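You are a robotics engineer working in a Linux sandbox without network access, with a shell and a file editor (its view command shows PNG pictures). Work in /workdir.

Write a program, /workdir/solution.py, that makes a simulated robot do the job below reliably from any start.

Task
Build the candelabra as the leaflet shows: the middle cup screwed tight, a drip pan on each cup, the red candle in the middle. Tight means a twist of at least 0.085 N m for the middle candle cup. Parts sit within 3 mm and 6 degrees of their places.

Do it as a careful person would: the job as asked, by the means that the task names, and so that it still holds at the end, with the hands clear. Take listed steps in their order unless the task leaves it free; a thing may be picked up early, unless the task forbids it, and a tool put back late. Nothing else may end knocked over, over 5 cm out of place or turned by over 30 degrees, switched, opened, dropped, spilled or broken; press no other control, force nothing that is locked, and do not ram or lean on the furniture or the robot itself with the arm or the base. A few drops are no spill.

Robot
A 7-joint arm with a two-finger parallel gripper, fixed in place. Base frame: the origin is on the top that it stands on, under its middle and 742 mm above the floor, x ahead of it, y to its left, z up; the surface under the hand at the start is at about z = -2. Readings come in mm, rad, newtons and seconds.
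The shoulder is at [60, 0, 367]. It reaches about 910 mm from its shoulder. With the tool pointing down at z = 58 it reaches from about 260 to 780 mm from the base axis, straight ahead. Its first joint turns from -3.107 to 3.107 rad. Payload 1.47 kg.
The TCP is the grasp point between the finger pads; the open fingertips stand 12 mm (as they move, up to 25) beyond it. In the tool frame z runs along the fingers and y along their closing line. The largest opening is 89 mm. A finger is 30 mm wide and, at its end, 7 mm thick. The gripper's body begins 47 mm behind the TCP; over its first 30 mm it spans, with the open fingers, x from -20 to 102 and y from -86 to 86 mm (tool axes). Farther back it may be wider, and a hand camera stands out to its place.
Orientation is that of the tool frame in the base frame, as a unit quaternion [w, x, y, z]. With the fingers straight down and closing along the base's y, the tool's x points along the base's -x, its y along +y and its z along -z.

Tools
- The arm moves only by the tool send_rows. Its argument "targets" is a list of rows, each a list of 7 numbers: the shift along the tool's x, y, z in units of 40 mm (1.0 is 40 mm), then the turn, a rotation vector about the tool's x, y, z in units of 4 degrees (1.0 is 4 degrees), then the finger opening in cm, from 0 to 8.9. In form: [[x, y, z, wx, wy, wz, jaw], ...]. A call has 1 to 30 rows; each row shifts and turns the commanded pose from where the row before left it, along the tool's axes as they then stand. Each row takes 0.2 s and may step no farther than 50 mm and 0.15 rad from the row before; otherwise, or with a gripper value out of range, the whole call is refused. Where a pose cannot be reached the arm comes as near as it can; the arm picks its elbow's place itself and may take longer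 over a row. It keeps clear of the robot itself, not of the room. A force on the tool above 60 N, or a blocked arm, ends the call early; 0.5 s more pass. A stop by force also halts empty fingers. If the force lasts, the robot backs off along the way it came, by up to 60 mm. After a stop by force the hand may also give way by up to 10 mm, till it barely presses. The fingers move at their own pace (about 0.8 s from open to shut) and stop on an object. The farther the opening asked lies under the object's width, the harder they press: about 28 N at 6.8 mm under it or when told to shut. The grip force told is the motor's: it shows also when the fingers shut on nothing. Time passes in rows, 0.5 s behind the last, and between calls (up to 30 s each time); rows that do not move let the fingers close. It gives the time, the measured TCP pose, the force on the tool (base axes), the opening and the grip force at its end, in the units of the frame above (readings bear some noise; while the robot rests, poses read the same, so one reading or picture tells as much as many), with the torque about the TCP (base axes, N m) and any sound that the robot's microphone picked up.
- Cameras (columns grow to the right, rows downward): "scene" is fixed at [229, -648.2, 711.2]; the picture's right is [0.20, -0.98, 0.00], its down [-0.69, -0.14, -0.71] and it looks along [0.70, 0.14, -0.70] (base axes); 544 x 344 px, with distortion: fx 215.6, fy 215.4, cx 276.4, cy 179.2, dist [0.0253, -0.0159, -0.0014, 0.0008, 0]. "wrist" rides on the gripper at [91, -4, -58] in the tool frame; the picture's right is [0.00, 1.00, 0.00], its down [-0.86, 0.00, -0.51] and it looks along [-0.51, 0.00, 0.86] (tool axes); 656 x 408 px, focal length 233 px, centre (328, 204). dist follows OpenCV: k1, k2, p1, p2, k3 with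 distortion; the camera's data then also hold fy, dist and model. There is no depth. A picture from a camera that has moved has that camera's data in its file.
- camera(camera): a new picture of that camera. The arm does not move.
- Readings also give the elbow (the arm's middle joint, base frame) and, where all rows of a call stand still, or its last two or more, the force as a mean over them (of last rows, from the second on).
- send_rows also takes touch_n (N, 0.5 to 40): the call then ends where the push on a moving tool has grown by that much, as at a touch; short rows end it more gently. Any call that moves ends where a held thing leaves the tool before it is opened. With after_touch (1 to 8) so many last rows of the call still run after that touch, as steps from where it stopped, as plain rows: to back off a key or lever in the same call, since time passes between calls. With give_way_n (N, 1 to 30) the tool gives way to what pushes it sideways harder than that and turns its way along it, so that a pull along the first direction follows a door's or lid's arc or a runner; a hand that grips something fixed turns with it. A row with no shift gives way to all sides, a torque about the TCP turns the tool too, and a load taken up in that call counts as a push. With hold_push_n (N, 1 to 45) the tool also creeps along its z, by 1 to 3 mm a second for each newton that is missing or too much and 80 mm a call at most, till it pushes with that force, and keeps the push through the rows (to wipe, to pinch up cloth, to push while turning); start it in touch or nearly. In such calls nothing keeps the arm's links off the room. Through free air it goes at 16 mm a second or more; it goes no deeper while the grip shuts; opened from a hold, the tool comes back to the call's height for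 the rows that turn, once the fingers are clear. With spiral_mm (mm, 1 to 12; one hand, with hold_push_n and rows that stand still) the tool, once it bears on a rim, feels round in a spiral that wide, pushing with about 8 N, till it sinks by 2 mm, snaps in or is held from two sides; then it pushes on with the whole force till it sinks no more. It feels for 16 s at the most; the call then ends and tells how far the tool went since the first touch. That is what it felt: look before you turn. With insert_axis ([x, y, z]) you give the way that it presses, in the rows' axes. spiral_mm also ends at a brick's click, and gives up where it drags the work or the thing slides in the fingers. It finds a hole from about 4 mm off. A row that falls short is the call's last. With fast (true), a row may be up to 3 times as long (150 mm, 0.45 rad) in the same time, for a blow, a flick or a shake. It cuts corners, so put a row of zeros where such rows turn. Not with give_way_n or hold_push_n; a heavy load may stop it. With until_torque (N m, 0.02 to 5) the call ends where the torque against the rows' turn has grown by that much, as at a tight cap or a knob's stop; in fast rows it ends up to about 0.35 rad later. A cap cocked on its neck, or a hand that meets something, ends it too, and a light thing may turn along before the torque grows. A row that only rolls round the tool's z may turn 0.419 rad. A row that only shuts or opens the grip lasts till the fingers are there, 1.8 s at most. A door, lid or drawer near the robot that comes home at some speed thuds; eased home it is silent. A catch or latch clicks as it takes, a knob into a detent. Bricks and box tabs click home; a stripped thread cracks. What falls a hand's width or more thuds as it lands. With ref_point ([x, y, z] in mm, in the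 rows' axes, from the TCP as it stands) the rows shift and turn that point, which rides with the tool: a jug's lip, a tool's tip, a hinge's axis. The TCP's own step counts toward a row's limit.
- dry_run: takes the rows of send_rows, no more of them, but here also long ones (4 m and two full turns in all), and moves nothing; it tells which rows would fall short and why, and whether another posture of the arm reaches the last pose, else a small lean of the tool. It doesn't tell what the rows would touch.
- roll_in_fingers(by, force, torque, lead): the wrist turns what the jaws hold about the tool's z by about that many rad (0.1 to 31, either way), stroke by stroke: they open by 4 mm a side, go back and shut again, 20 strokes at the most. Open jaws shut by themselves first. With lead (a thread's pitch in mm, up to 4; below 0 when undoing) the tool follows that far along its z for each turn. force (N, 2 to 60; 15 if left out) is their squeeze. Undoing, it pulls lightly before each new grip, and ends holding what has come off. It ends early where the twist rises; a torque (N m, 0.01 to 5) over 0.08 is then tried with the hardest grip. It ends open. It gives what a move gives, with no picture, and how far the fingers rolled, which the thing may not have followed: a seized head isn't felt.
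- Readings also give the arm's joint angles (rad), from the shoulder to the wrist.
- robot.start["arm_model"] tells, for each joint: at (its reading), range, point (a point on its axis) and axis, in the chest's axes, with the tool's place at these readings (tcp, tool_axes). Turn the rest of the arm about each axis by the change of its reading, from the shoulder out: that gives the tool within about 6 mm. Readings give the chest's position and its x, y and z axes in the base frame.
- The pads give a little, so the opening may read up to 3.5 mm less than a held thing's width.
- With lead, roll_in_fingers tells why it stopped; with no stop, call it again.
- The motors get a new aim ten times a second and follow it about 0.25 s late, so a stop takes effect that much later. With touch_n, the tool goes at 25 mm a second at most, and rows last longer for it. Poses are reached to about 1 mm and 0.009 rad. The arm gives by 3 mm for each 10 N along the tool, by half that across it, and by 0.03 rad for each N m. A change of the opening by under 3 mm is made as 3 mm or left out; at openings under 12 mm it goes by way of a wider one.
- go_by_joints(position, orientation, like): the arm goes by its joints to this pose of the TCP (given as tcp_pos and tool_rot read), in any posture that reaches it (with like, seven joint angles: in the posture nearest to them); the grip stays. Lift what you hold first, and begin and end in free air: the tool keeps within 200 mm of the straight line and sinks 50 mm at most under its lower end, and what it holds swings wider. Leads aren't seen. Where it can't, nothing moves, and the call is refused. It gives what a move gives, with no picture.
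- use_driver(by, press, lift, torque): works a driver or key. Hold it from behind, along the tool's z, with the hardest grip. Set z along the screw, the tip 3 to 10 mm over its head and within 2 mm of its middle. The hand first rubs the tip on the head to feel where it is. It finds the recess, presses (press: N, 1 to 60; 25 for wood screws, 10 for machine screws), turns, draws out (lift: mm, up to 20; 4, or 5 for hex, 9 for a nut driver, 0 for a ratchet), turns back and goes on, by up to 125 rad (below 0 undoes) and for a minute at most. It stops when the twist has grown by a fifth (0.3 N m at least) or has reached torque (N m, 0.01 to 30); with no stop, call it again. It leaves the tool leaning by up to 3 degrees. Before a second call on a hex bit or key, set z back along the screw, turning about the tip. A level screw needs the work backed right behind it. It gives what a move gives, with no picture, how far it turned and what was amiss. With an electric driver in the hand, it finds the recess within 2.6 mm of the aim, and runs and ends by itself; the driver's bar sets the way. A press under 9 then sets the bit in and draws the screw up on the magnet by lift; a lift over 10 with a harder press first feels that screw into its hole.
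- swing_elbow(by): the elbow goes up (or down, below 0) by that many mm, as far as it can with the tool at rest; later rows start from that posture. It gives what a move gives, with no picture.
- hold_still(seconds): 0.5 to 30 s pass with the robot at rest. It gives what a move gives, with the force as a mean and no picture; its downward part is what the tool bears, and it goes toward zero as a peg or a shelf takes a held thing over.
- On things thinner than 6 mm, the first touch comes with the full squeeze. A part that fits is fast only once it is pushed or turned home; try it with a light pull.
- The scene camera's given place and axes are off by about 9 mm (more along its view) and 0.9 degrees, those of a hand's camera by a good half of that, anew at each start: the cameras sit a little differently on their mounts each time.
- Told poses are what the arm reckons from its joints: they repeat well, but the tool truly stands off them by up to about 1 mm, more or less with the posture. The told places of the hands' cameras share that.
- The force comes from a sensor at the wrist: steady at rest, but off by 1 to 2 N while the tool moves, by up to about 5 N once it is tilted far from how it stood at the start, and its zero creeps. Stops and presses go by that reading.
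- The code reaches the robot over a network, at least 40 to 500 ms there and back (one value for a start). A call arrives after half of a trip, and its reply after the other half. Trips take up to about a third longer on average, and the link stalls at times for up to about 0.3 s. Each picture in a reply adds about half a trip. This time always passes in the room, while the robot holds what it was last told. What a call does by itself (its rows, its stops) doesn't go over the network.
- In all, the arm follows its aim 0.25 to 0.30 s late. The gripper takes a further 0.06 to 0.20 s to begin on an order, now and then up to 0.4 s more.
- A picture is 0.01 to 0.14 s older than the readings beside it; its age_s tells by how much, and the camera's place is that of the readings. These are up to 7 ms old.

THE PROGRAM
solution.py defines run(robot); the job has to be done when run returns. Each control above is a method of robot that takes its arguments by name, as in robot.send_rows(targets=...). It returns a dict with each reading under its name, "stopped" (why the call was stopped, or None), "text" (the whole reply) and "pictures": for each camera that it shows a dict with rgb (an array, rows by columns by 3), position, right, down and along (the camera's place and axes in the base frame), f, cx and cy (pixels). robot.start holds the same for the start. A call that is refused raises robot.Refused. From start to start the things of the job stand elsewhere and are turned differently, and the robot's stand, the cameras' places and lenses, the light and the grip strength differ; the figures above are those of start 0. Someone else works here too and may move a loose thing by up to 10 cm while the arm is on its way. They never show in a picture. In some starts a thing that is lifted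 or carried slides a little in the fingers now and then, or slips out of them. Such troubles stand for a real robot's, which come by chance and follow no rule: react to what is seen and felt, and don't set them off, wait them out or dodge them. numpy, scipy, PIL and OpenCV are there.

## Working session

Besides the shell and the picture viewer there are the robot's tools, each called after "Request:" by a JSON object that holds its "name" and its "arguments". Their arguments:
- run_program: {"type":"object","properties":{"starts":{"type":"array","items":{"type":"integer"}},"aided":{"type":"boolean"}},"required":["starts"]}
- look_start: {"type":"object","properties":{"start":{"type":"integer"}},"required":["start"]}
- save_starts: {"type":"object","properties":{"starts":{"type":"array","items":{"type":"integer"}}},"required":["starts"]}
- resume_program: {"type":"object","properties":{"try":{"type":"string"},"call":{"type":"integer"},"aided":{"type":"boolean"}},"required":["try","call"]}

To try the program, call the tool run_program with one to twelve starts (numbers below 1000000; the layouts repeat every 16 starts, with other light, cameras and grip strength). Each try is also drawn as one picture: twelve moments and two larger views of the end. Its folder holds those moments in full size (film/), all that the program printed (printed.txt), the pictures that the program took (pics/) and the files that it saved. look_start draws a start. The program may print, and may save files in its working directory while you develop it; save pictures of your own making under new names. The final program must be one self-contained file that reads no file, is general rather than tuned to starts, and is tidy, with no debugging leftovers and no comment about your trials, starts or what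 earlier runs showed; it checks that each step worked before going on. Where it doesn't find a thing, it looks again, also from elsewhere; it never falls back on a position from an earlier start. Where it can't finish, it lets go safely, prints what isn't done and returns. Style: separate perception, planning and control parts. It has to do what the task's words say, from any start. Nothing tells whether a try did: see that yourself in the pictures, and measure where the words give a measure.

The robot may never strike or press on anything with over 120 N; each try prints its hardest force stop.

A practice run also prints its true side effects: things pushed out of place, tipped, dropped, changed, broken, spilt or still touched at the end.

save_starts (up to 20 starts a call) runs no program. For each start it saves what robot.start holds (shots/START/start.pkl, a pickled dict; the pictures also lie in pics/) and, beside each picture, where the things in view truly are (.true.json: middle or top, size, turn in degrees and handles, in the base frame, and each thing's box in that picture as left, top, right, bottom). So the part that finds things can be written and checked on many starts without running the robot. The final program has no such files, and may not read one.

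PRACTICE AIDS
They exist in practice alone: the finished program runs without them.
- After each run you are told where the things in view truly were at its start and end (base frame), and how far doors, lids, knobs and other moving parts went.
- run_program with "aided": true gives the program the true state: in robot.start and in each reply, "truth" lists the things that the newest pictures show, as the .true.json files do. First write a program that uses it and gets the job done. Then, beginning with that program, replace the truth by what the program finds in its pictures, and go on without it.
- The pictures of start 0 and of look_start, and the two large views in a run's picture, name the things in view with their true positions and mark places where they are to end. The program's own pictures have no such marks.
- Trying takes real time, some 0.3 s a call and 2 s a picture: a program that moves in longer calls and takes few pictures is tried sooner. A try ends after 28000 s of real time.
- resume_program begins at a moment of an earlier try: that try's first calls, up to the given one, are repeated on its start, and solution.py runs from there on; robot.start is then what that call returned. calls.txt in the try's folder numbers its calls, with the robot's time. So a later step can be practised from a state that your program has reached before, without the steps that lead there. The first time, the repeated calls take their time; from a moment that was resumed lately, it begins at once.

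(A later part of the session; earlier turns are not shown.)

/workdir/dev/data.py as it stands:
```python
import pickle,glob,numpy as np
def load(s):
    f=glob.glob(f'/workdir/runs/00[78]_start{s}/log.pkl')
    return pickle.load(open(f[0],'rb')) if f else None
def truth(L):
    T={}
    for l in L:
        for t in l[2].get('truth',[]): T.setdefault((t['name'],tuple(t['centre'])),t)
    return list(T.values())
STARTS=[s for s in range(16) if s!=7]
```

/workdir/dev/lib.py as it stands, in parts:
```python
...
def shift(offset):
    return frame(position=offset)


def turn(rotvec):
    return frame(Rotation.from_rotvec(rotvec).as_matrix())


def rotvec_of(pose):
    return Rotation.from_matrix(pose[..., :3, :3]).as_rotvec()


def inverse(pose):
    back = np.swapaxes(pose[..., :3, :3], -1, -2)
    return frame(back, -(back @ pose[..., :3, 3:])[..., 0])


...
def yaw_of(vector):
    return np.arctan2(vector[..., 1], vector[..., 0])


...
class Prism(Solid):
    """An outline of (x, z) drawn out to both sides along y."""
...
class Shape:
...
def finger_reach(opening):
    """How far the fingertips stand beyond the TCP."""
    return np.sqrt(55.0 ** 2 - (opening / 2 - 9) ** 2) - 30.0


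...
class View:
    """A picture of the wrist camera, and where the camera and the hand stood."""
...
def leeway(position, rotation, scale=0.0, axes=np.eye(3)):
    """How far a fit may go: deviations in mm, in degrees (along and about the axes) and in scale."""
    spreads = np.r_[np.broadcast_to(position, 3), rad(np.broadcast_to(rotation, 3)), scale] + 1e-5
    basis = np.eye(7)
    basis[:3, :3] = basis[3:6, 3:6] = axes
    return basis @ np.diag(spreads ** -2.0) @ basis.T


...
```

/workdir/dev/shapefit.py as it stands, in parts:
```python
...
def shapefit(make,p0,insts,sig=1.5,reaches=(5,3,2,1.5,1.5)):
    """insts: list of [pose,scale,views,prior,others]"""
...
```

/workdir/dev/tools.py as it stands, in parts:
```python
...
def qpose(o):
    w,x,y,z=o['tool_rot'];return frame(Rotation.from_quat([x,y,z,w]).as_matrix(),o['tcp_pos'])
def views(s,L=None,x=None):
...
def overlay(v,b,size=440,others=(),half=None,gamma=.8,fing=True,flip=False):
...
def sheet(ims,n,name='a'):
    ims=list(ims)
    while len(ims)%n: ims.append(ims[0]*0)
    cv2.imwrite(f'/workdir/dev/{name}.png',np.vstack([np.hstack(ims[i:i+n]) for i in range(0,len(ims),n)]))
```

View /workdir/start0/pics/000_scene.png

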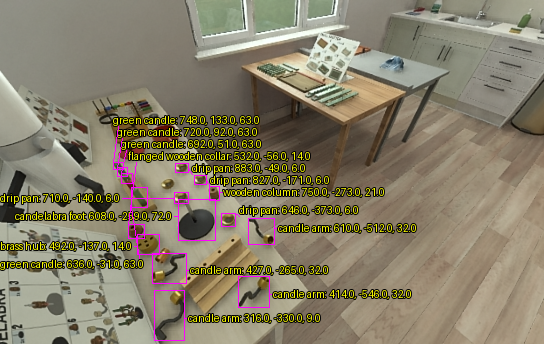

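View /workdir/dev/m_scene0.png

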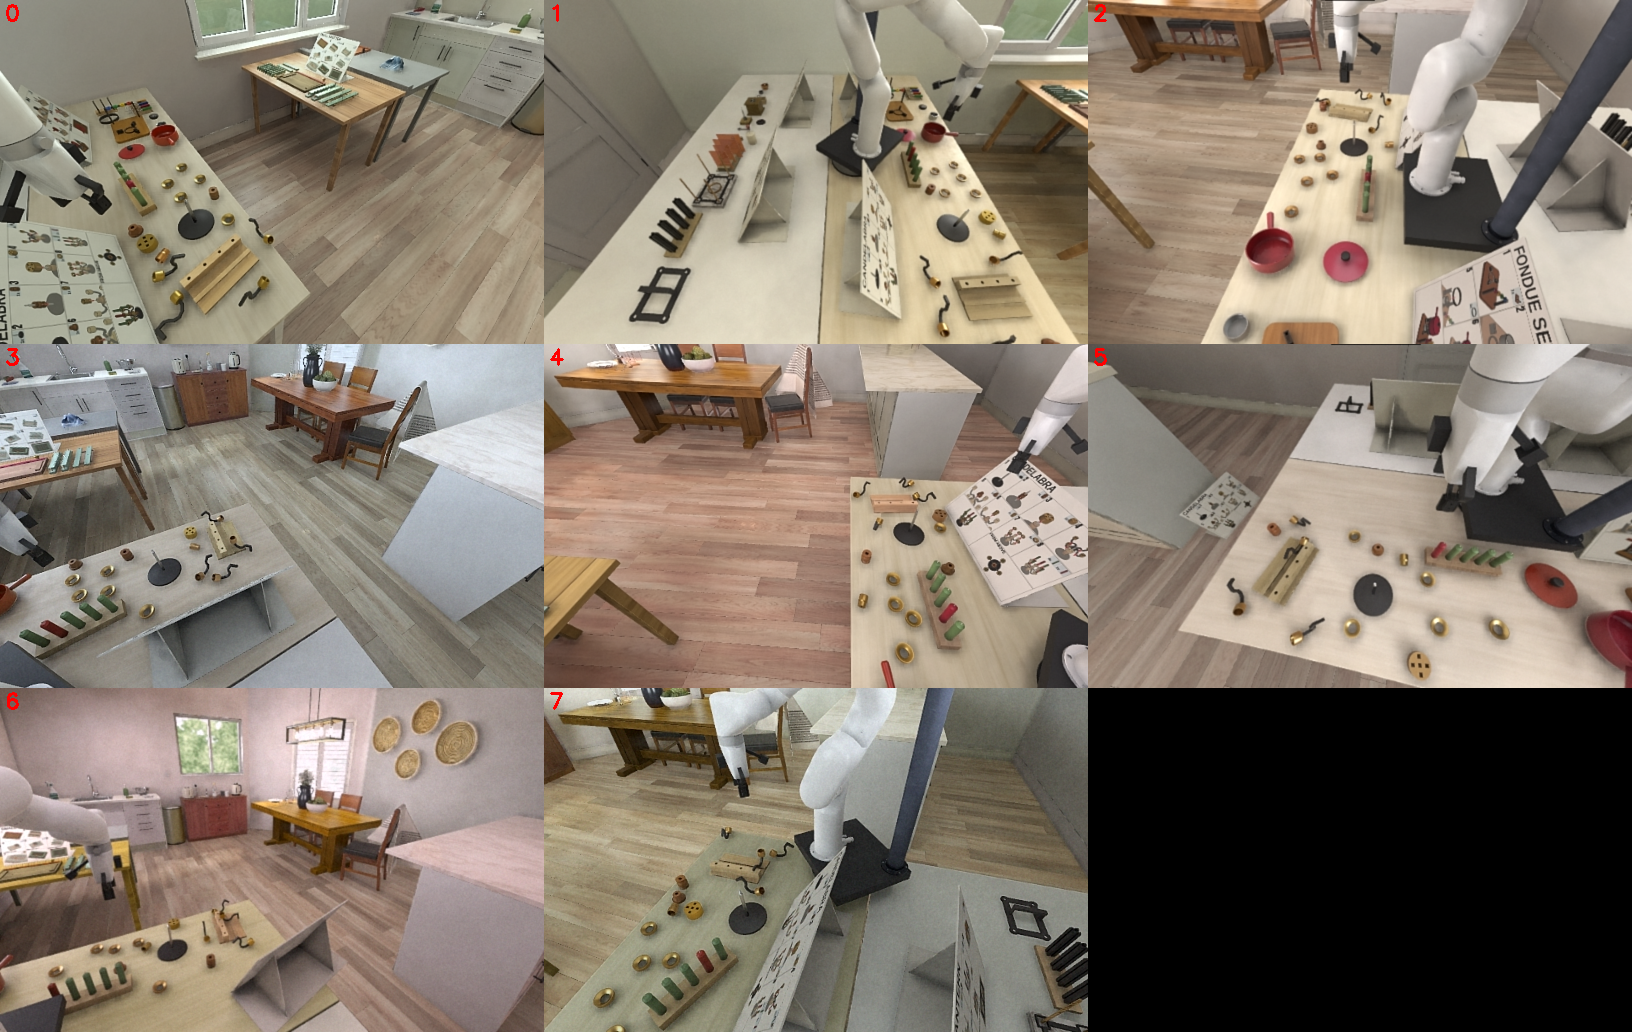

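View /workdir/dev/m_scene1.png

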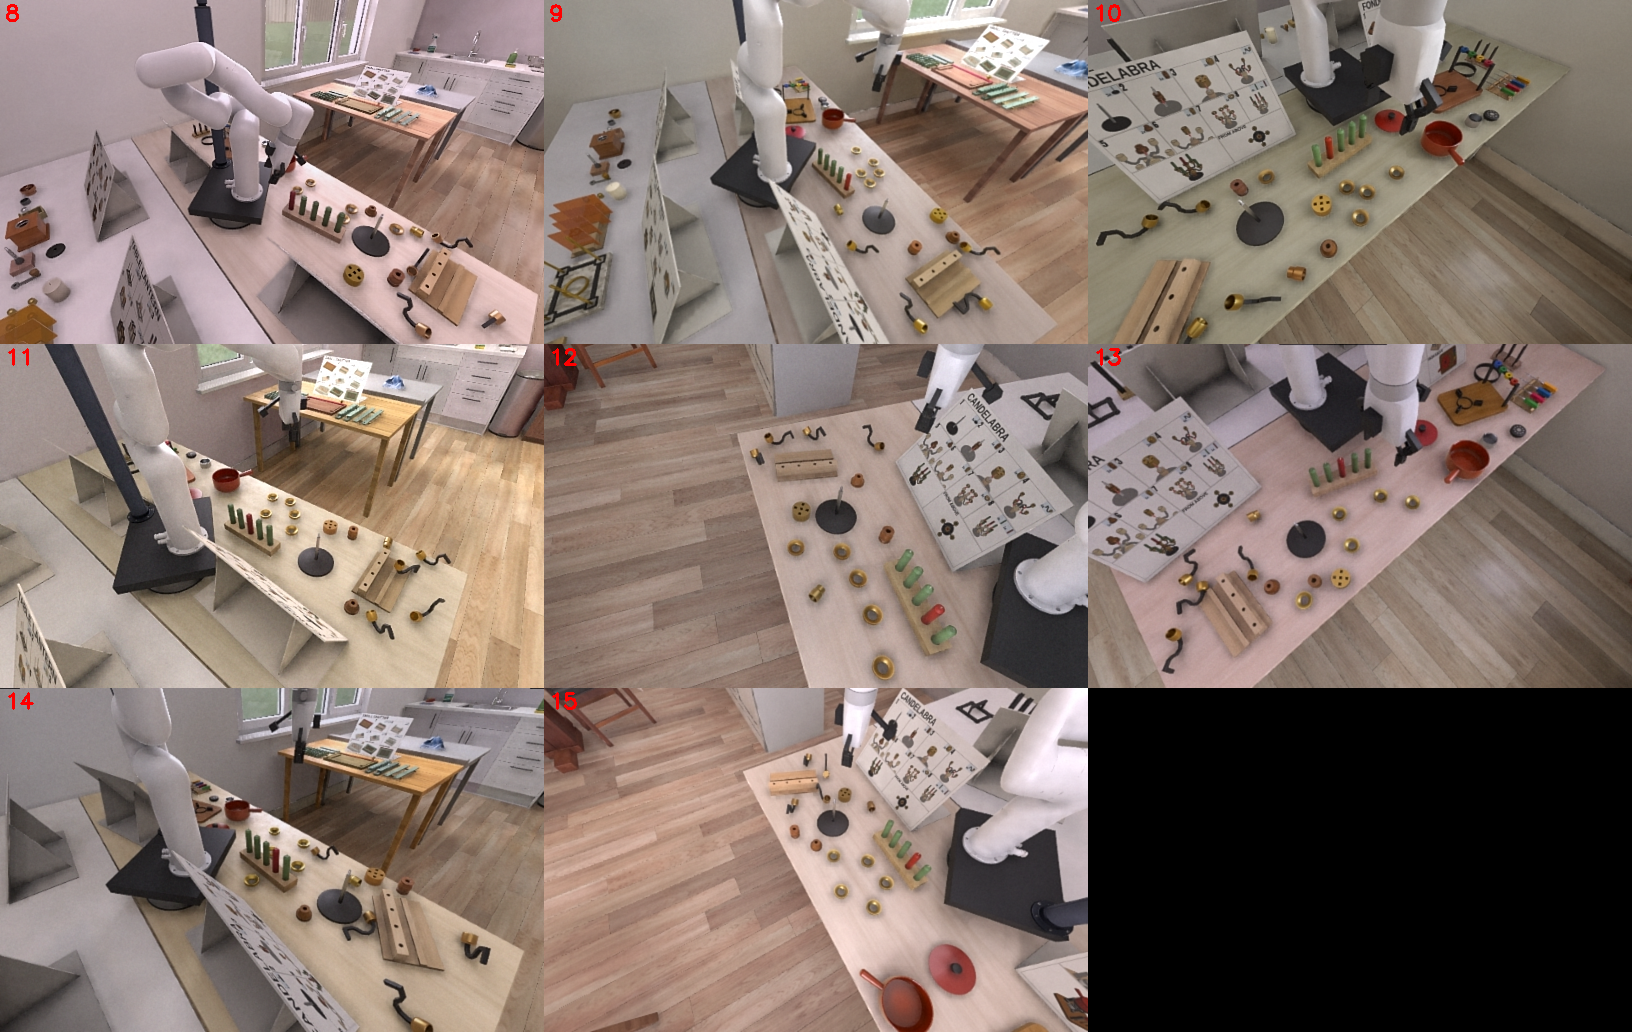

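```bash
cd /workdir && cat dev/shapefit.py dev/sf2.py dev/e5.py; ls runs/007_start0 runs/007_start0/pics | head -40; python3 -c "
import pickle
s=pickle.load(open('shots/0/start.pkl','rb'))
print(s.keys()); print(s['arm_model']); print(s['text'][:1500])
print({k:(v if k!='rgb' else v.shape) for k,v in s['pictures']['scene'].items()})
"
```

```text
import sys;sys.path.insert(0,'/workdir/dev')
from tools import *
from scipy.spatial import cKDTree
def strip(line,t):
    line=np.array(line,float);d=unit(np.diff(line,axis=0));n=d[:,::-1]*[1,-1]
    a,b=np.vstack([n[:1],n]),np.vstack([n,n[-1:]]);m=(a+b)/(1+dot(a,b))[:,None]*t/2
    return np.vstack([line+m,(line-m)[::-1]])
sq=lambda h:[(-h,-h),(h,-h),(h,h),(-h,h)]
circ=lambda r:r*heading(np.arange(10)*np.pi/5)[:,:2]
def column(p):
    a,b,c,d,e,f,h,r=p
    return Shape('column',[Lathe([(r,0),(a,0),(a,b),(c,d),(e,f),(e,h-f),(c,h-d),(a,h-b),(a,h),(r,h)],WARM)])
def collar(p):
    a,b,c,d,e,f,h,r=p
    return Shape('collar',[Lathe([(r,0),(a,0),(a,b),(c,b),(d,e),(f,h),(r,h)],WARM)])
def pan(p):
    a,h,c,d,e,a0=p
    return Shape('pan',[Lathe([(14.5,0),(a0,0),(a,h),(c,h),(d,e),(d,e-2),(14.5,e-2)],WARM)])
def cup(p):
    a,b,c,d,h,r=p
    return Shape('cup',[Lathe([(0,11),(3.4,11),(3.4,0),(a,0),(a,b),(c,d),(c,h),(r,h),(r,17),(0,17)],WARM)])
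def hub(p):
    r,h,o,a,b=p
    return Shape('hub',[Lathe([(0,0),(r,0),(r,h),(0,h)],WARM)],[Mark(sq(b),PLAIN,shift(h*Z))]+[Mark(sq(a),PLAIN,shift(h*Z+o*heading(np.pi/2*i))) for i in range(4)])
def arm(p):
    t,w,z0,x1,x2,z2,x3,z3,x4,z4,x5,z5,x6,z6,xc,zb,rb,zs,rc,zt,ri=p
    return Shape('arm',[Prism(strip([(0,0),(0,z0),(x1,z0),(x2,z2),(x3,z3),(x4,z4),(x5,z5),(x6,z6),(xc,zb+1)],t),w,DARK),Lathe([(0,zb),(rb,zb),(rc,zs),(rc,zt),(ri,zt),(ri,zt-18),(0,zt-18)],WARM,shift(xc*X))])
def candle(p):
    r,a,b,h=p
    return Shape('candle',[Lathe([(0,0),(r,0),(r,a),(b,h),(0,h)],GREEN)])
def foot(p):
    a,r,b,w,h,rs,ht=p
    return Shape('foot',[Lathe([(0,0),(60,0),(60,a),(r,b),(0,b)],DARK),box((-w,-w,3),(w,w,h),PLAIN),Lathe([(0,h-1),(rs,h-1),(rs,ht-1.6),(rs-1.4,ht),(0,ht)],PLAIN)])
def rack(p):
    l,a,b,t,w,h,c,d,e,sp=p
    return Shape('rack',[Prism([(a,0),(b,0),(b,t),(d,t),(d,e),(c,e),(c,t),(w,t),(w,h),(-w,h),(-w,t),(a,t)],l,PLAIN)],[Mark(circ(4.8),PLAIN,shift([0,sp*(i-1.5),h])) for i in range(4)])
def block(p):
    l,w,h=p
    return Shape('block',[box((-l,-w,0),(l,w,h),PLAIN)])
def shapefit(make,p0,insts,sig=1.5,reaches=(5,3,2,1.5,1.5)):
    """insts: list of [pose,scale,views,prior,others]"""
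    p0=np.array(p0,float);p=p0.copy();n=len(p);tot=np.zeros(n+7*len(insts))
    import scipy.linalg
    P=scipy.linalg.block_diag(np.eye(n)/sig**2,*[i[3] for i in insts])
    for reach in reaches:
        J=[];r=[];w=[]
        sh=make(p);pert=[make(p+.02*e) for e in np.eye(n)]
        for k,(pose,s,V,prior,oth) in enumerate(insts):
            b=Body(sh,pose,s)
            for v in V:
                o=Outline(v,b,oth+v.fingers)
                if not len(o.points):continue
                off,wt=o.match(reach);j=np.zeros((len(off),len(tot)));j[:,n+7*k:n+7*k+7]=sl=o.slopes(b.position)
                sp=max(2*v.millimetres_per_pixel(b.middle),b.radius/40)
                for i,q in enumerate(pert):
                    pts=Body(q,pose,s).edges(v.eye,sp)[0];d,ix=cKDTree(pts).query(o.points)
                    j[:,i]=dot(pts[ix]-o.points,sl[:,:3])/.02*(d<.1)
                J.append(j);r.append(off);w.append(wt)
        J=np.vstack(J);r=np.concatenate(r);w=np.concatenate(w);st=np.zeros(len(tot))
        for tol in np.geomspace(reach,max(reach/4,.5),8):
            t=w/(1+((r-J@st)/tol)**2)**2;st=np.linalg.solve((J.T*t)@J+P,(J.T*t)@r-P@tot)
        tot+=st;p=p+st[:n]
        for k,i in enumerate(insts):
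            d=st[n+7*k:];i[0]=shift(d[:3])@turned_about(i[0],d[3:6],i[0][:3,3]);i[1]*=1+d[6]
    print(sh.name,p.round(2).tolist(),'res',round(np.average(np.minimum(abs(r-J@st),1),weights=w),2),[(i[0][:3,3].round(1).tolist(),round(i[1],3)) for i in insts[:3]])
    return [Body(make(p),i[0],i[1]) for i in insts]
if __name__=='__main__':
    L=pickle.load(open('runs/009_start12/log.pkl','rb'));V=views(12,L);V0=views(12)
    for v in V+V0: v.table_colour=np.array([185,160,138.])
    g=lambda t:[v for v in V if v.tag==t];s=1.007;out=[]
    up=leeway(3,(0,0,5))
    def do(make,p,pose,VV,prior=up,oth=[],show=(0,1),**k):
        b=shapefit(make,p,[[pose,s,VV,prior,oth]],**k)[0]
        for i in show: out.append(overlay(VV[i],b,380,oth,flip=True))
        return b
    do(column,[16.2,5,13.5,7.5,17,16,41.4,5.6],shift([407,-6,-1]),g('column'))
    do(collar,[21.1,6.7,17.3,13.5,15,12.7,28.8,5.6],shift([557,-158,-1]),g('collar'))
    do(pan,[22.8,14.4,21.7,11.3,7.5,22.8],shift([604,148,-1]),g('pan'))
    do(cup,[11.3,12,13.9,15,35.6,11.3],shift([494,233,13])@turn(rad(81)*Z)@turn(rad(83)*Y)@shift(-17.8*Z),g('cup'),leeway(3,5),show=(0,1,3))
    do(hub,[26.1,27.8,17.5,4,4],shift([649,40,-1])@turn(rad(-76)*Z),[v for v in V+V0[11:] if any(t['name']=='brass hub' and t['centre'][0]==649 for t in v.truth) and norm(v.eye-[649,40,0])<330 and v.shows(v.project(np.array([649,40,10.])),40)])
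    do(arm,[7.2,7.2,30.5,20,29.6,23,38,12.5,50.6,8,63.6,13,72,23.5,73.3,38,11,41,13.9,60,11.3],shift([587,-344,30])@turn(rad(161)*Z)@turn(rad(52)*Y)@shift([-41.6,0,-30]),g('arm'),leeway(3,5),show=(0,1,2,3))
    Tb=shift([280,137,-1])@turn(rad(-44.3)*Z)
    b=do(block,[113,20,27],Tb,g('candle')+g('column')+V0[:3],sig=8,reaches=(14,10,5,3,2),show=(2,))
    do(candle,[10,93,6,99.5],shift([280,137,3.5]),g('candle'),leeway((3,3,0),1),[b],show=(1,))
    do(foot,[4,58,6,3.6,121,3.3,133.3],shift([558,-4,-1])@turn(rad(-127)*Z),g('foot')+V0[11:],show=(0,))
    do(rack,[200,-22,75,6,11,35,44,56,11,50],shift([718,-111,-1])@turn(rad(-53)*Z),g('rack')+V0[6:9]+g('collar'),leeway((9,9,0),(0,0,5)),sig=8,reaches=(10,8,5,3,2,1.5),show=(0,1))
    sheet(out,5)
from shapefit import *
L=pickle.load(open('runs/009_start12/log.pkl','rb'));V=views(12,L);V0=views(12);V1=views(12,pickle.load(open('runs/004_start12/log.pkl','rb')))
for v in V+V0+V1: v.table_colour=np.array([185,160,138.])
g=lambda t:[v for v in V+V1 if v.tag==t];s=1.007;out=[]
up=leeway((3,3,0),(0,0,5))
def do(make,p,pose,VV,prior=up,oth=[],show=(0,1),**k):
    b=shapefit(make,p,[[pose,s,VV,prior,oth]],**k)[0]
    for i in show: out.append(overlay(VV[i],b,380,oth,flip=True))
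    return b
def column(p):
    a,b,c,d,e,f,h,r,k=p
    return Shape('column',[Lathe([(r,k),(r+k,0),(a,0),(a,b),(c,d),(e,f),(e,h-f),(c,h-d),(a,h-b),(a,h),(r+k,h),(r,h-k)],WARM)])
def pan(p):
    a,h,c,d,e,b,a0=p
    return Shape('pan',[Lathe([(14.5,0),(a0,0),(a,b),(a,h),(c,h),(d,e),(d,4.4),(14.5,4.4)],WARM)])
def arm(p):
    t,w,z0,x1,x2,z2,x3,z3,x4,z4,x5,z5,x6,z6,xc,zb,rb,zs,rc,zt,ri,k,dp=p
    S=strip([(-k,z0),(x1,z0),(x2,z2),(x3,z3),(x4,z4),(x5,z5),(x6,z6),(xc,zb+1)],t)
    S=np.vstack([S[1:],[(-k,1),(1-k,0),(k-1,0),(k,1),(k,z0-t/2)]])
    arm.S=S
    return Shape('arm',[Prism(S,w,DARK),Lathe([(0,zb),(rb,zb),(rc,zs),(rc,zt),(ri,zt),(10.6,zt-2),(10.6,zt-dp),(0,zt-dp)],WARM,shift(xc*X))])
def foot(p):
    b,w,h,rs,ht=p
    return Shape('foot',[Lathe([(0,0),(60,0),(60,b-1.2),(58.8,b),(0,b)],DARK),box((-w,-w,3),(w,w,h),PLAIN),Lathe([(0,h-1),(rs,h-1),(rs,ht-1.6),(rs-1.4,ht),(0,ht)],PLAIN)])
do(column,[16.3,4.8,14,7.8,17.1,15.6,41.5,5.8,1.3],shift([407,-6,-.85]),g('column'),show=(1,))
do(pan,[22.7,14.5,21.7,11.6,7.5,5,17],shift([604,148,-.85]),g('pan'))
do(arm,[6.86, 7.53, 30, 19.27, 29.03, 23.19, 37.44, 12.01, 50.29, 7.37, 63.08, 12.43, 71.6, 23.93, 73.28, 36.23, 11.74, 39.72, 13.65, 59.41, 11.56,3.75,18],shift([587,-344,30])@turn(rad(161)*Z)@turn(rad(52)*Y)@shift([-41.6,0,-30]),g('arm'),leeway(3,5),show=(0,2));print(arm.S.round(1).tolist())
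Tb=shift([280,137,-.85])@turn(rad(-44.3)*Z)
b=do(block,[113,22,22],Tb,g('candle')+g('column')+V0[:3],leeway(0,0),sig=8,reaches=(6,5,3,2),show=(2,))
do(candle,[10,94,1.5,102],shift([280,137,3.6]),g('candle'),leeway((3,3,0),1),[b],show=(0,1,))
insts=[];fi=[]
def finger(p):
    a,t,b,c,e,y0=p
    return Shape('finger',[box((-a,2,-41),(a,t,e),DARK),box((-b,y0,-40),(b,2.5,e-c),DARK),box((-6.5,6,-48),(6.5,14,-12),None),FINGER.solids[3]])
for st in STARTS:
    VV=views(st);f=[t for t in VV[12].truth if 'foot' in t['name']][0]
    if st in(11,13):continue
    insts.append([shift([*f['centre'][:2],f['foot_top_z'][0]])@turn(rad(f['yaw'])*Z),(f['size'][0]+f['size'][2])/253.3,VV[11:],leeway(3,(0,0,5),.01),[]]);fi.append(f)
B=shapefit(foot,[5.8,3.86,120.7,3.1,133],insts,reaches=(3,2,1.5))
for b,f in zip(B,fi): print((b.position-[*f['centre'][:2],f['foot_top_z'][0]]).round(1),round(b.scale*120-f['size'][0],1),round(np.degrees(wrap(yaw_of(b.pose[:3,0])-rad(f['yaw']))),1),end=' | ')
print()
for i in (0,12,18): v=VV[i];out.append(overlay(v,v.fingers[0],380,fing=False,gamma=.6))
for st in STARTS[:8]:
    VV=views(st)
    for i in (7,12,18):
        v=VV[i];print(st,v.opening,[((fit(f,[v],leeway(3,0),[],(5,3,1.5),with_fingers=False).position-f.position)@v.tool[:3,:3]).round(1).tolist() for f in v.fingers],end=' ')
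    print()
sheet(out,4)
def run(robot):
    h=H(robot)
    def lean(az,tilt,roll=0):
        return Rz(np.radians(az))@Rot.from_rotvec([0,-np.radians(tilt),0]).as_matrix()@Rz(np.pi+np.radians(roll))@DOWN
    def polar(az,r,z): return np.array([60+r*np.cos(np.radians(az)),r*np.sin(np.radians(az)),z])
    az=np.degrees(np.arctan2(h.p[1],h.p[0]-60)); r=np.hypot(h.p[1],h.p[0]-60)
    h.move(polar(az,max(r,140),max(250,h.p[2])))
    h.move(polar(az,max(r,330),400))
    h.go(polar(az,max(r,330),400),lean(az,25),like=[np.radians(az),0,0,2,0,1,0])
    print(h.o['joint angles'])
    for a in np.linspace(az,70,5): h.move(polar(a,350,350),lean(a,25))
    for r,azs in ((350,(70,35,0,-35,-70)),(640,(-60,-36,-12,12,36,60))):
        for a in azs:
            h.move(polar(a,r,350),lean(a,25)); h.take(robot.hold_still(seconds=.5)); h.shot('survey')
    T=[t for l in h.log for t in l[2]['truth']]
    f=[t for t in T if t['name']=='candelabra foot'][0]
    top=np.array([*f['centre'][:2],f['foot_top_z'][1]])
    a=np.degrees(np.arctan2(top[1],top[0]-60))
    h.move([*top[:2],350],lean(a,0))
    for roll,tilt,dz,dx,j in ((0,30,70,-30,8.9),(-60,0,60,0,6.5),(-120,0,30,-10,8.9),(-45,0,10,-20,8.9),(0,15,10,-20,8.9),(45,0,10,-20,8.9),(120,0,30,-10,8.9),(60,0,60,0,3)):
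        R=lean(a,tilt,roll)
        h.move(top+[0,0,dz]+dx*R[:,0],R,jaw=j); h.take(robot.hold_still(seconds=1)); h.shot('foot')
    h.move(top+[0,0,150],jaw=8.9)
    h.save()
runs/007_start0:
calls.txt
film
film.png
log.pkl
pics
printed.txt
solution.py

runs/007_start0/pics:
000_scene.json
000_scene.png
000_wrist.json
000_wrist.png
014_wrist.json
014_wrist.png
017_wrist.json
017_wrist.png
021_wrist.json
021_wrist.png
025_wrist.json
025_wrist.png
028_wrist.json
028_wrist.png
032_wrist.json
032_wrist.png
036_wrist.json
036_wrist.png
040_wrist.json
040_wrist.png
044_wrist.json
044_wrist.png
047_wrist.json
047_wrist.png
051_wrist.json
051_wrist.png
056_wrist.json
056_wrist.png
060_wrist.json
060_wrist.png
dict_keys(['stopped', 'text', 'clock', 'tcp_pos', 'tool_rot', 'ft_force', 'torque', 'gripper_width', 'gripper_force', 'joint angles', 'elbow', 'chest position', 'chest axes', 'pictures', 'arm_model'])
{'at': [-1.06238, -0.24941, 0.55152, 2.22739, 0.14329, 1.1322, 2.55534], 'range': [[-3.05433, 3.05433], [-2.02458, 2.05949], [-3.05433, 3.05433], [-0.05236, 3.15905], [-3.05433, 3.05433], [-1.65806, 3.10669], [-3.05433, 3.05433]], 'point': [[60.0, 0.0, 0.0], [60.0, 0.0, 0.0], [24.8, 63.2, 284.0], [69.9, 38.7, 295.0], [361.5, -141.6, 218.9], [361.5, -141.6, 218.9], [424.8, -183.6, 121.8]], 'axis': [[0.0, 0.0, 1.0], [0.8735, 0.4868, 0.0], [-0.1201, 0.2156, 0.9691], [0.4969, 0.8581, -0.1293], [0.7541, -0.5007, -0.425], [0.5531, 0.8331, 0.0], [-0.0003, 0.0002, -1.0]], 'slides': [False, False, False, False, False, False, False], 'tcp': [424.7, -183.6, -28.0], 'tool_axes': [[-1.0, -0.0002, 0.0003], [-0.0002, 1.0, 0.0002], [-0.0003, 0.0002, -1.0]]}
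clock: 0.0
tcp_pos: [424.6, -183.4, 338.9]
tool_rot: [0.0, 0.0, 1.0, 0.0]
ft_force: [0.0, 0.0, 0.0]
torque: [0.0, 0.0, 0.0]
gripper_width: 88.8
gripper_force: 0.0
joint angles: [-1.063, -0.25, 0.552, 2.227, 0.143, 1.133, 2.555]
elbow: [70.0, 39.0, 662.1]
chest position: [0.0, -0.0, 367.1]
chest axes: [[1.0, 0.0001, 0.0], [-0.0001, 1.0, 0.0], [0.0, 0.0, 1.0]]
{'position': array([ 229. , -648.2,  711.2]), 'right': array([ 0.2009, -0.9796,  0.    ]), 'down': array([-0.687 , -0.1409, -0.7129]), 'along': array([ 0.6983,  0.1432, -0.7013]), 'f': 215.6, 'cx': 276.4, 'cy': 179.2, 'fy': 215.4, 'dist': array([ 0.0253, -0.0159, -0.0014,  0.0008,  0.    ]), 'model': 'radial', 'age_s': 0.064, 'rgb': (344, 544, 3)}
```

```bash
cd /workdir && cat > dev/show.py <<'E'
from tools import *
s=int(sys.argv[1]);V=views(s)
idx=[int(a) for a in sys.argv[2:]] or range(12)
sheet([np.ascontiguousarray(V[i].rgb[::-1,::-1,::-1][::-1,::-1]) for i in idx],3)
E
python3 dev/show.py 13; python3 - <<'E'
import sys;sys.path.insert(0,'/workdir/dev')
from data import *
L=load(12)
for t in truth(L)[:20]: print(t)
E
```

```text
{'name': 'candelabra foot', 'centre': [558.0, -4.0, 66.0], 'size': [121.0, 121.0, 134.0], 'yaw': -127.0, 'tilt': 0, 'foot_top_z': [-1.0, 133.0]}
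{'name': 'wooden column', 'centre': [407.0, -6.0, 20.0], 'size': [34.0, 34.0, 42.0], 'yaw': 53.0, 'tilt': 0, 'foot_top_z': [-1.0, 41.0]}
{'name': 'brass hub', 'centre': [649.0, 40.0, 13.0], 'size': [53.0, 53.0, 28.0], 'yaw': -76.0, 'tilt': 0, 'foot_top_z': [-1.0, 27.0]}
{'name': 'candle arm', 'centre': [872.0, -67.0, 30.0], 'size': [92.0, 28.0, 60.0], 'yaw': -34.0, 'tilt': 52, 'foot_top_z': [-25.0, 85.0]}
{'name': 'candle arm', 'centre': [864.0, -184.0, 26.0], 'size': [92.0, 28.0, 60.0], 'yaw': 47.0, 'tilt': 20, 'foot_top_z': [-18.0, 70.0]}
{'name': 'candle arm', 'centre': [587.0, -344.0, 30.0], 'size': [92.0, 28.0, 60.0], 'yaw': 161.0, 'tilt': 52, 'foot_top_z': [-25.0, 85.0]}
{'name': 'candle arm', 'centre': [772.0, -265.0, 30.0], 'size': [92.0, 28.0, 60.0], 'yaw': -14.0, 'tilt': 52, 'foot_top_z': [-25.0, 85.0]}
{'name': 'flanged wooden collar', 'centre': [557.0, -158.0, 14.0], 'size': [43.0, 43.0, 29.0], 'yaw': 94.0, 'tilt': 0, 'foot_top_z': [-1.0, 28.0]}
{'name': 'drip pan', 'centre': [491.0, 96.0, 6.0], 'size': [46.0, 46.0, 15.0], 'yaw': -20.0, 'tilt': 0, 'foot_top_z': [-1.0, 14.0]}
{'name': 'green candle', 'centre': [280.0, 137.0, 57.0], 'size': [21.0, 21.0, 107.0], 'yaw': -56.0, 'tilt': 0, 'foot_top_z': [4.0, 111.0]}
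{'name': 'drip pan', 'centre': [423.0, 145.0, 6.0], 'size': [46.0, 46.0, 15.0], 'yaw': 73.0, 'tilt': 0, 'foot_top_z': [-1.0, 14.0]}
{'name': 'green candle', 'centre': [312.0, 105.0, 57.0], 'size': [21.0, 21.0, 107.0], 'yaw': -7.0, 'tilt': 0, 'foot_top_z': [4.0, 111.0]}
{'name': 'drip pan', 'centre': [294.0, 306.0, 6.0], 'size': [46.0, 46.0, 15.0], 'yaw': 52.0, 'tilt': 0, 'foot_top_z': [-1.0, 14.0]}
{'name': 'green candle', 'centre': [216.0, 199.0, 57.0], 'size': [21.0, 21.0, 107.0], 'yaw': -180.0, 'tilt': 0, 'foot_top_z': [4.0, 111.0]}
{'name': 'drip pan', 'centre': [604.0, 148.0, 6.0], 'size': [46.0, 46.0, 15.0], 'yaw': 76.0, 'tilt': 0, 'foot_top_z': [-1.0, 14.0]}
{'name': 'green candle', 'centre': [344.0, 74.0, 57.0], 'size': [21.0, 21.0, 107.0], 'yaw': -67.0, 'tilt': 0, 'foot_top_z': [4.0, 111.0]}
```

View /workdir/dev/a.png

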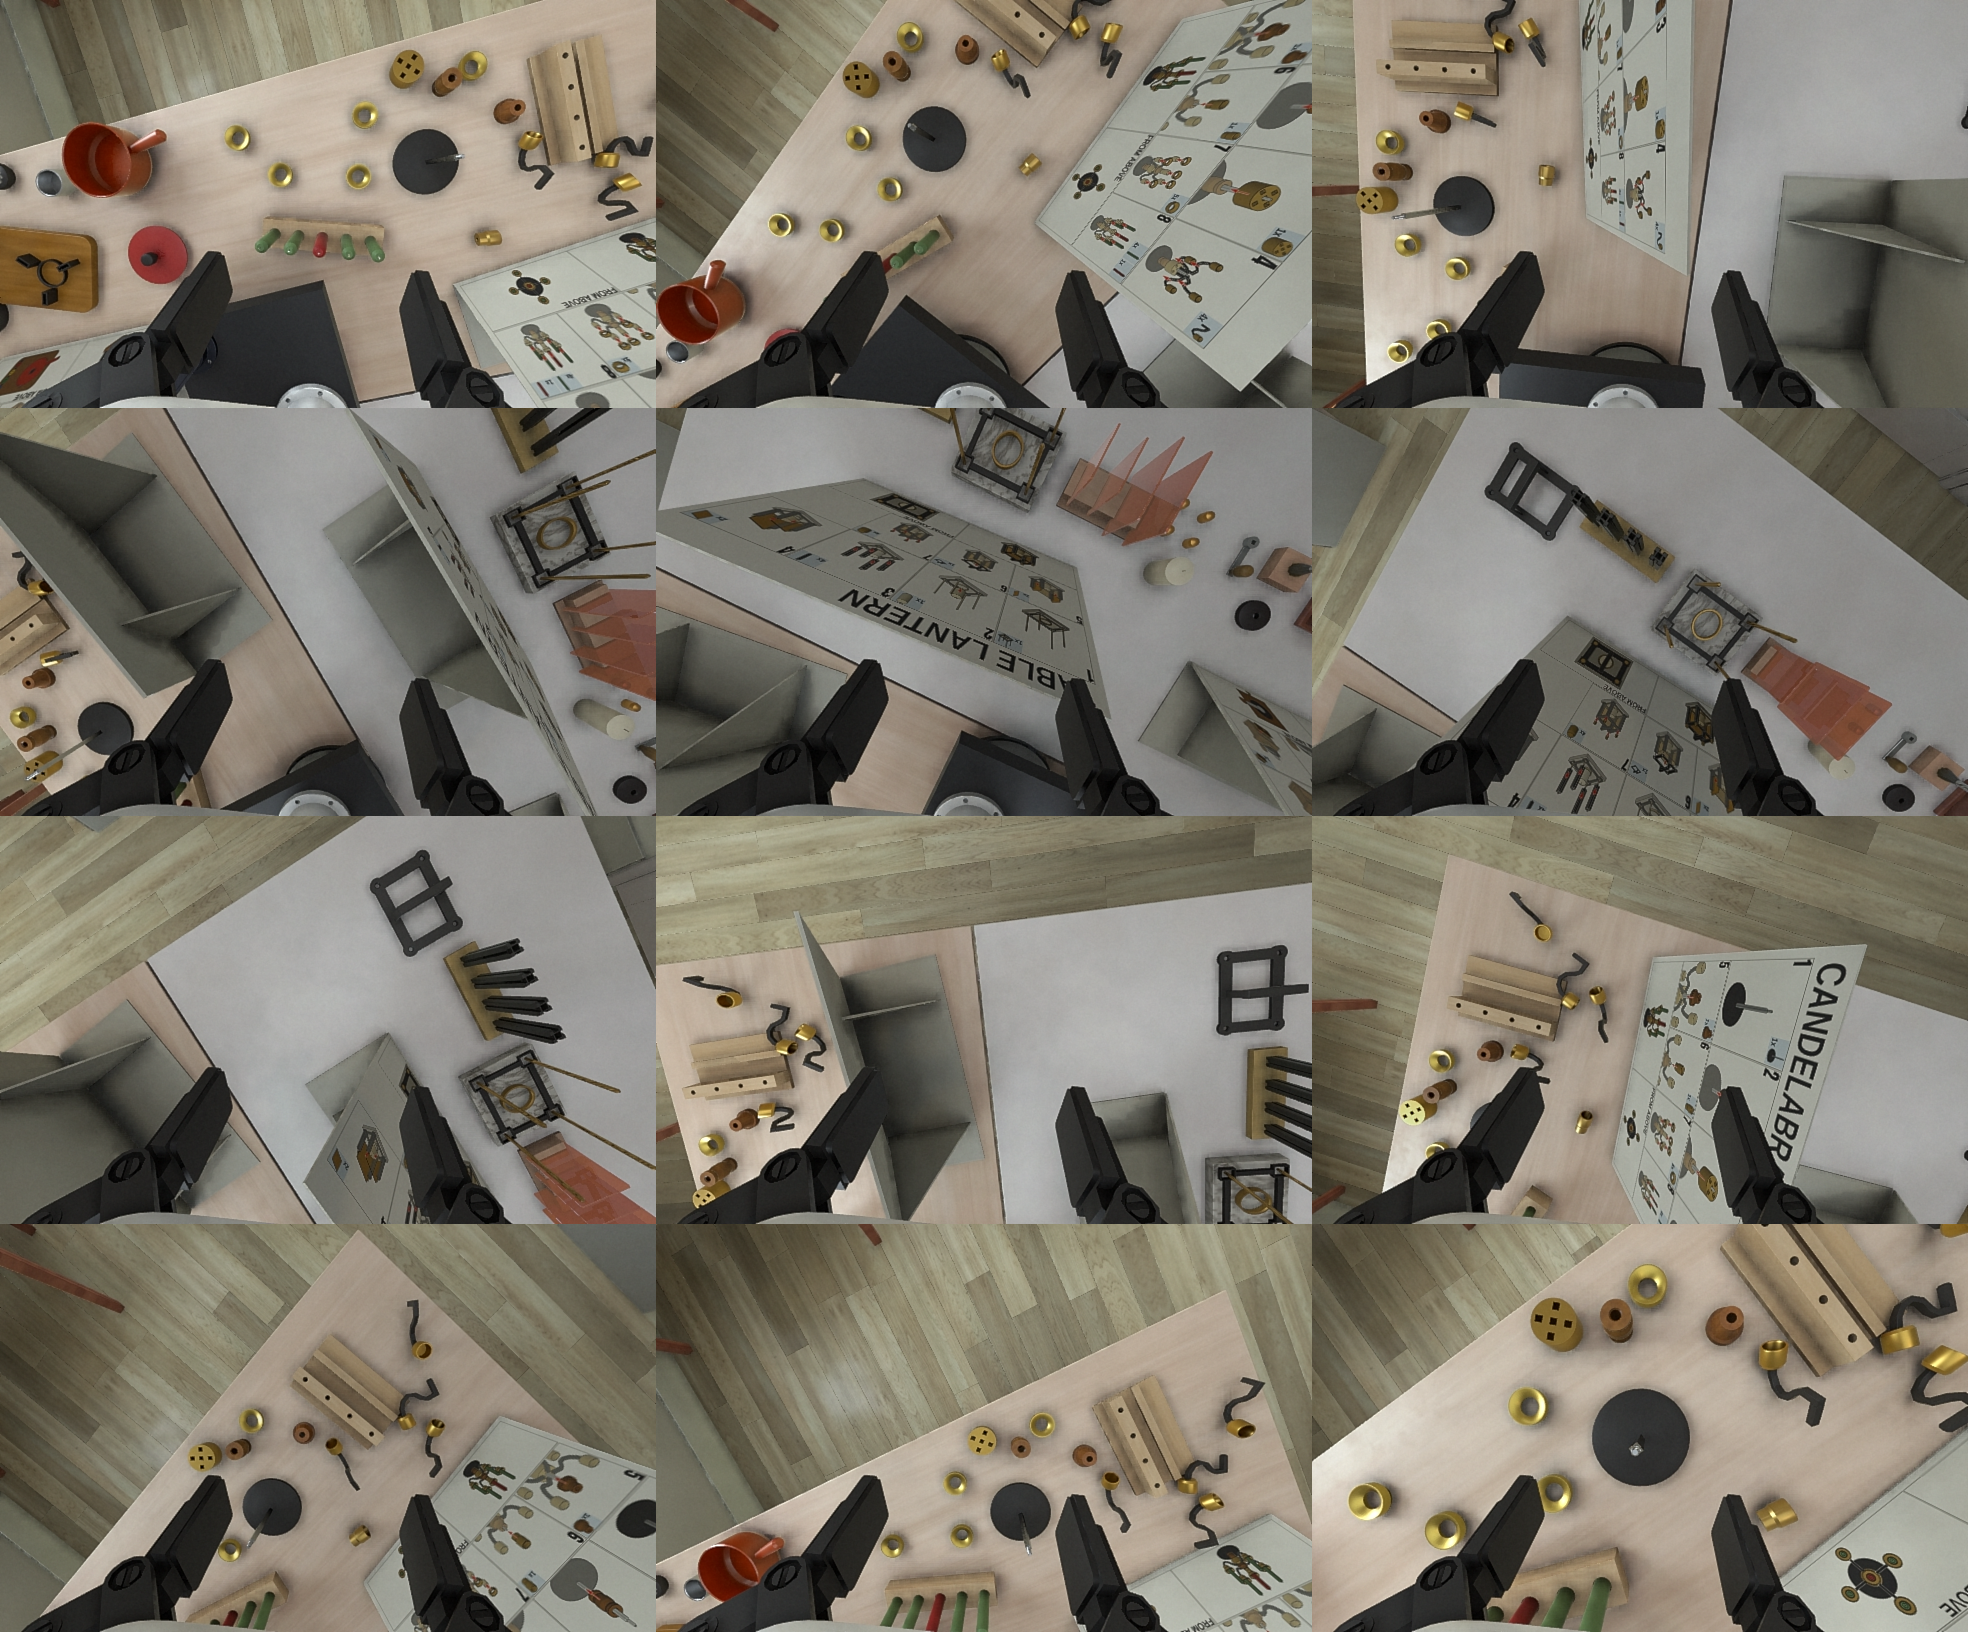

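```bash
cd /workdir && cat > dev/t1.py <<'E'
from shapefit import *
np.set_printoptions(suppress=True,linewidth=150)
def pair(op):
    def make(p):
        a,t,b,c,e,y0,k,bw,bt,bz=p
        S=[]
        for side in (0,np.pi):
            P=turn(side*Z)@shift([0,op/2,finger_reach(op)])
            for s in [box((-a,k,-41),(a,t,e),DARK),box((-b,y0,-40),(b,k+.5,e-c),DARK),box((-bw,6,-48),(bw,bt,bz),DARK),Prism([(4, -75), (50, -75), (21, -43), (4, -41)], 31, None, FINGER_PLANE)]:
                s.pose=P@s.pose;S.append(s)
        return Shape('f',S)
    return make
for s in STARTS:
    L=load(s);T=truth(L[:11]);f=[t for t in T if 'foot' in t['name']][0];c=np.array(f['centre'][:2])
    P=np.array([t['centre'][:2] for t in T]);az=np.degrees(yaw_of(P-[60,0]));a0=np.degrees(yaw_of(c-[60,0]))
    M=np.array([inverse(qpose(l[1]))@View(l[2]['pictures']['wrist'],0,0).told for l in L])
    print(s,'foot',round(a0),round(norm(c-[60,0])),'d',norm(P-c,axis=1).max().round(),'daz',(az-a0).min().round(),(az-a0).max().round(),'M',M[:,:3,3].mean(0).round(1),M[:,:3,3].std(0).round(2),np.degrees(rotvec_of(inverse(M[0])@M).std(0)).round(3))
print(L[3][1]['tcp_pos'],L[3][1]['tool_rot'],L[3][1]['joint angles'],L[3][2]['pictures']['wrist']['position'])
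View.fingers=property(lambda s:[])
insts=[]
for s in STARTS:
    V=[v for v in views(s) if v.opening>88][::3]
    for v in V: v.camera=inverse(v.tool)@v.camera;v.tool=np.eye(4)
    insts.append([np.eye(4),1.,V,leeway(1,0),[]])
B=shapefit(pair(88.8),[15.5,7,14.5,1,0,0,2,6.5,14,-11],insts,reaches=(4,3,2,1.5,1.5))
print(np.array([b.position for b in B]).round(2).T)
sheet([overlay(insts[i][2][j],B[i],900,gamma=.5)[200:700] for i,j in((0,1),(5,2))],2)
E
cd dev; time python3 t1.py
```

```text
0 foot -25 606 d 416.0 daz -32.0 36.0 M [ 92.   -4.4 -58.6] [0.17 0.16 0.12] [0.042 0.052 0.046]
1 foot -8 452 d 399.0 daz -28.0 62.0 M [ 91.2  -2.1 -63.2] [0.11 0.23 0.16] [0.057 0.046 0.055]
2 foot -46 380 d 401.0 daz -31.0 68.0 M [ 93.2   3.4 -62.7] [0.15 0.22 0.21] [0.061 0.048 0.046]
3 foot 8 453 d 372.0 daz -26.0 54.0 M [ 94.6   1.9 -65.4] [0.19 0.13 0.17] [0.069 0.057 0.055]
4 foot -20 552 d 447.0 daz -18.0 54.0 M [ 87.8  -4.1 -64.4] [0.13 0.15 0.16] [0.064 0.044 0.057]
5 foot 50 518 d 394.0 daz -32.0 42.0 M [ 89.1   4.1 -63.2] [0.14 0.12 0.13] [0.052 0.041 0.042]
6 foot 42 536 d 408.0 daz -23.0 48.0 M [ 90.6   5.6 -60. ] [0.14 0.12 0.15] [0.074 0.078 0.064]
8 foot -9 485 d 360.0 daz -23.0 48.0 M [ 86.9   0.6 -62.1] [0.12 0.21 0.19] [0.051 0.057 0.037]
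9 foot 4 402 d 371.0 daz -28.0 56.0 M [ 94.    1.3 -59.2] [0.14 0.14 0.18] [0.053 0.046 0.05 ]
10 foot 40 539 d 430.0 daz -24.0 51.0 M [ 94.2  -0.5 -59.8] [0.12 0.15 0.15] [0.034 0.043 0.043]
11 foot -15 409 d 386.0 daz -23.0 57.0 M [ 88.1  -1.9 -62.4] [0.16 0.17 0.13] [0.056 0.051 0.043]
12 foot 0 498 d 407.0 daz -33.0 53.0 M [ 89.   -1.8 -62.5] [0.12 0.19 0.18] [0.066 0.062 0.053]
13 foot 49 480 d 437.0 daz -30.0 43.0 M [ 88.2   4.9 -59.7] [0.13 0.16 0.2 ] [0.039 0.026 0.051]
14 foot 0 463 d 463.0 daz -25.0 62.0 M [ 89.7  -0.2 -63.3] [0.12 0.15 0.19] [0.037 0.043 0.039]
15 foot 1 482 d 358.0 daz -23.0 47.0 M [ 93.7   5.8 -58.9] [0.11 0.18 0.17] [0.036 0.043 0.051]
[345.8, -200.6, 350.1] [0.063, 0.931, -0.292, 0.207] [-0.447, -0.784, -0.162, 2.77, -0.183, 0.719, 0.133] [ 392.  -239.7  443. ]
f [15.43, 7.31, 14.63, -0.6, -1.65, 0.08, 2.38, 7.79, 13.96, -10.95] res 0.26 [([0.4, -0.3, 0.2], np.float64(1.0)), ([0.3, 0.1, -0.2], np.float64(1.0)), ([-0.6, 0.4, 1.1], np.float64(1.0))]
[[ 0.35  0.27 -0.65 -0.06  0.16  0.22  0.11 -0.09 -0.04  0.32  0.31  0.07 -0.35 -0.25  0.04]
 [-0.27  0.08  0.41 -0.01 -0.39  0.03  0.03 -0.53 -0.05  0.    0.    0.06 -0.49  0.02  0.03]
 [ 0.18 -0.2   1.06 -0.08  0.27  0.02  0.59 -0.32  0.04  0.1   0.14 -0.3  -0.53 -0.04 -0.2 ]]
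real	0m15.458s
user	0m15.332s
sys	0m1.224s
```

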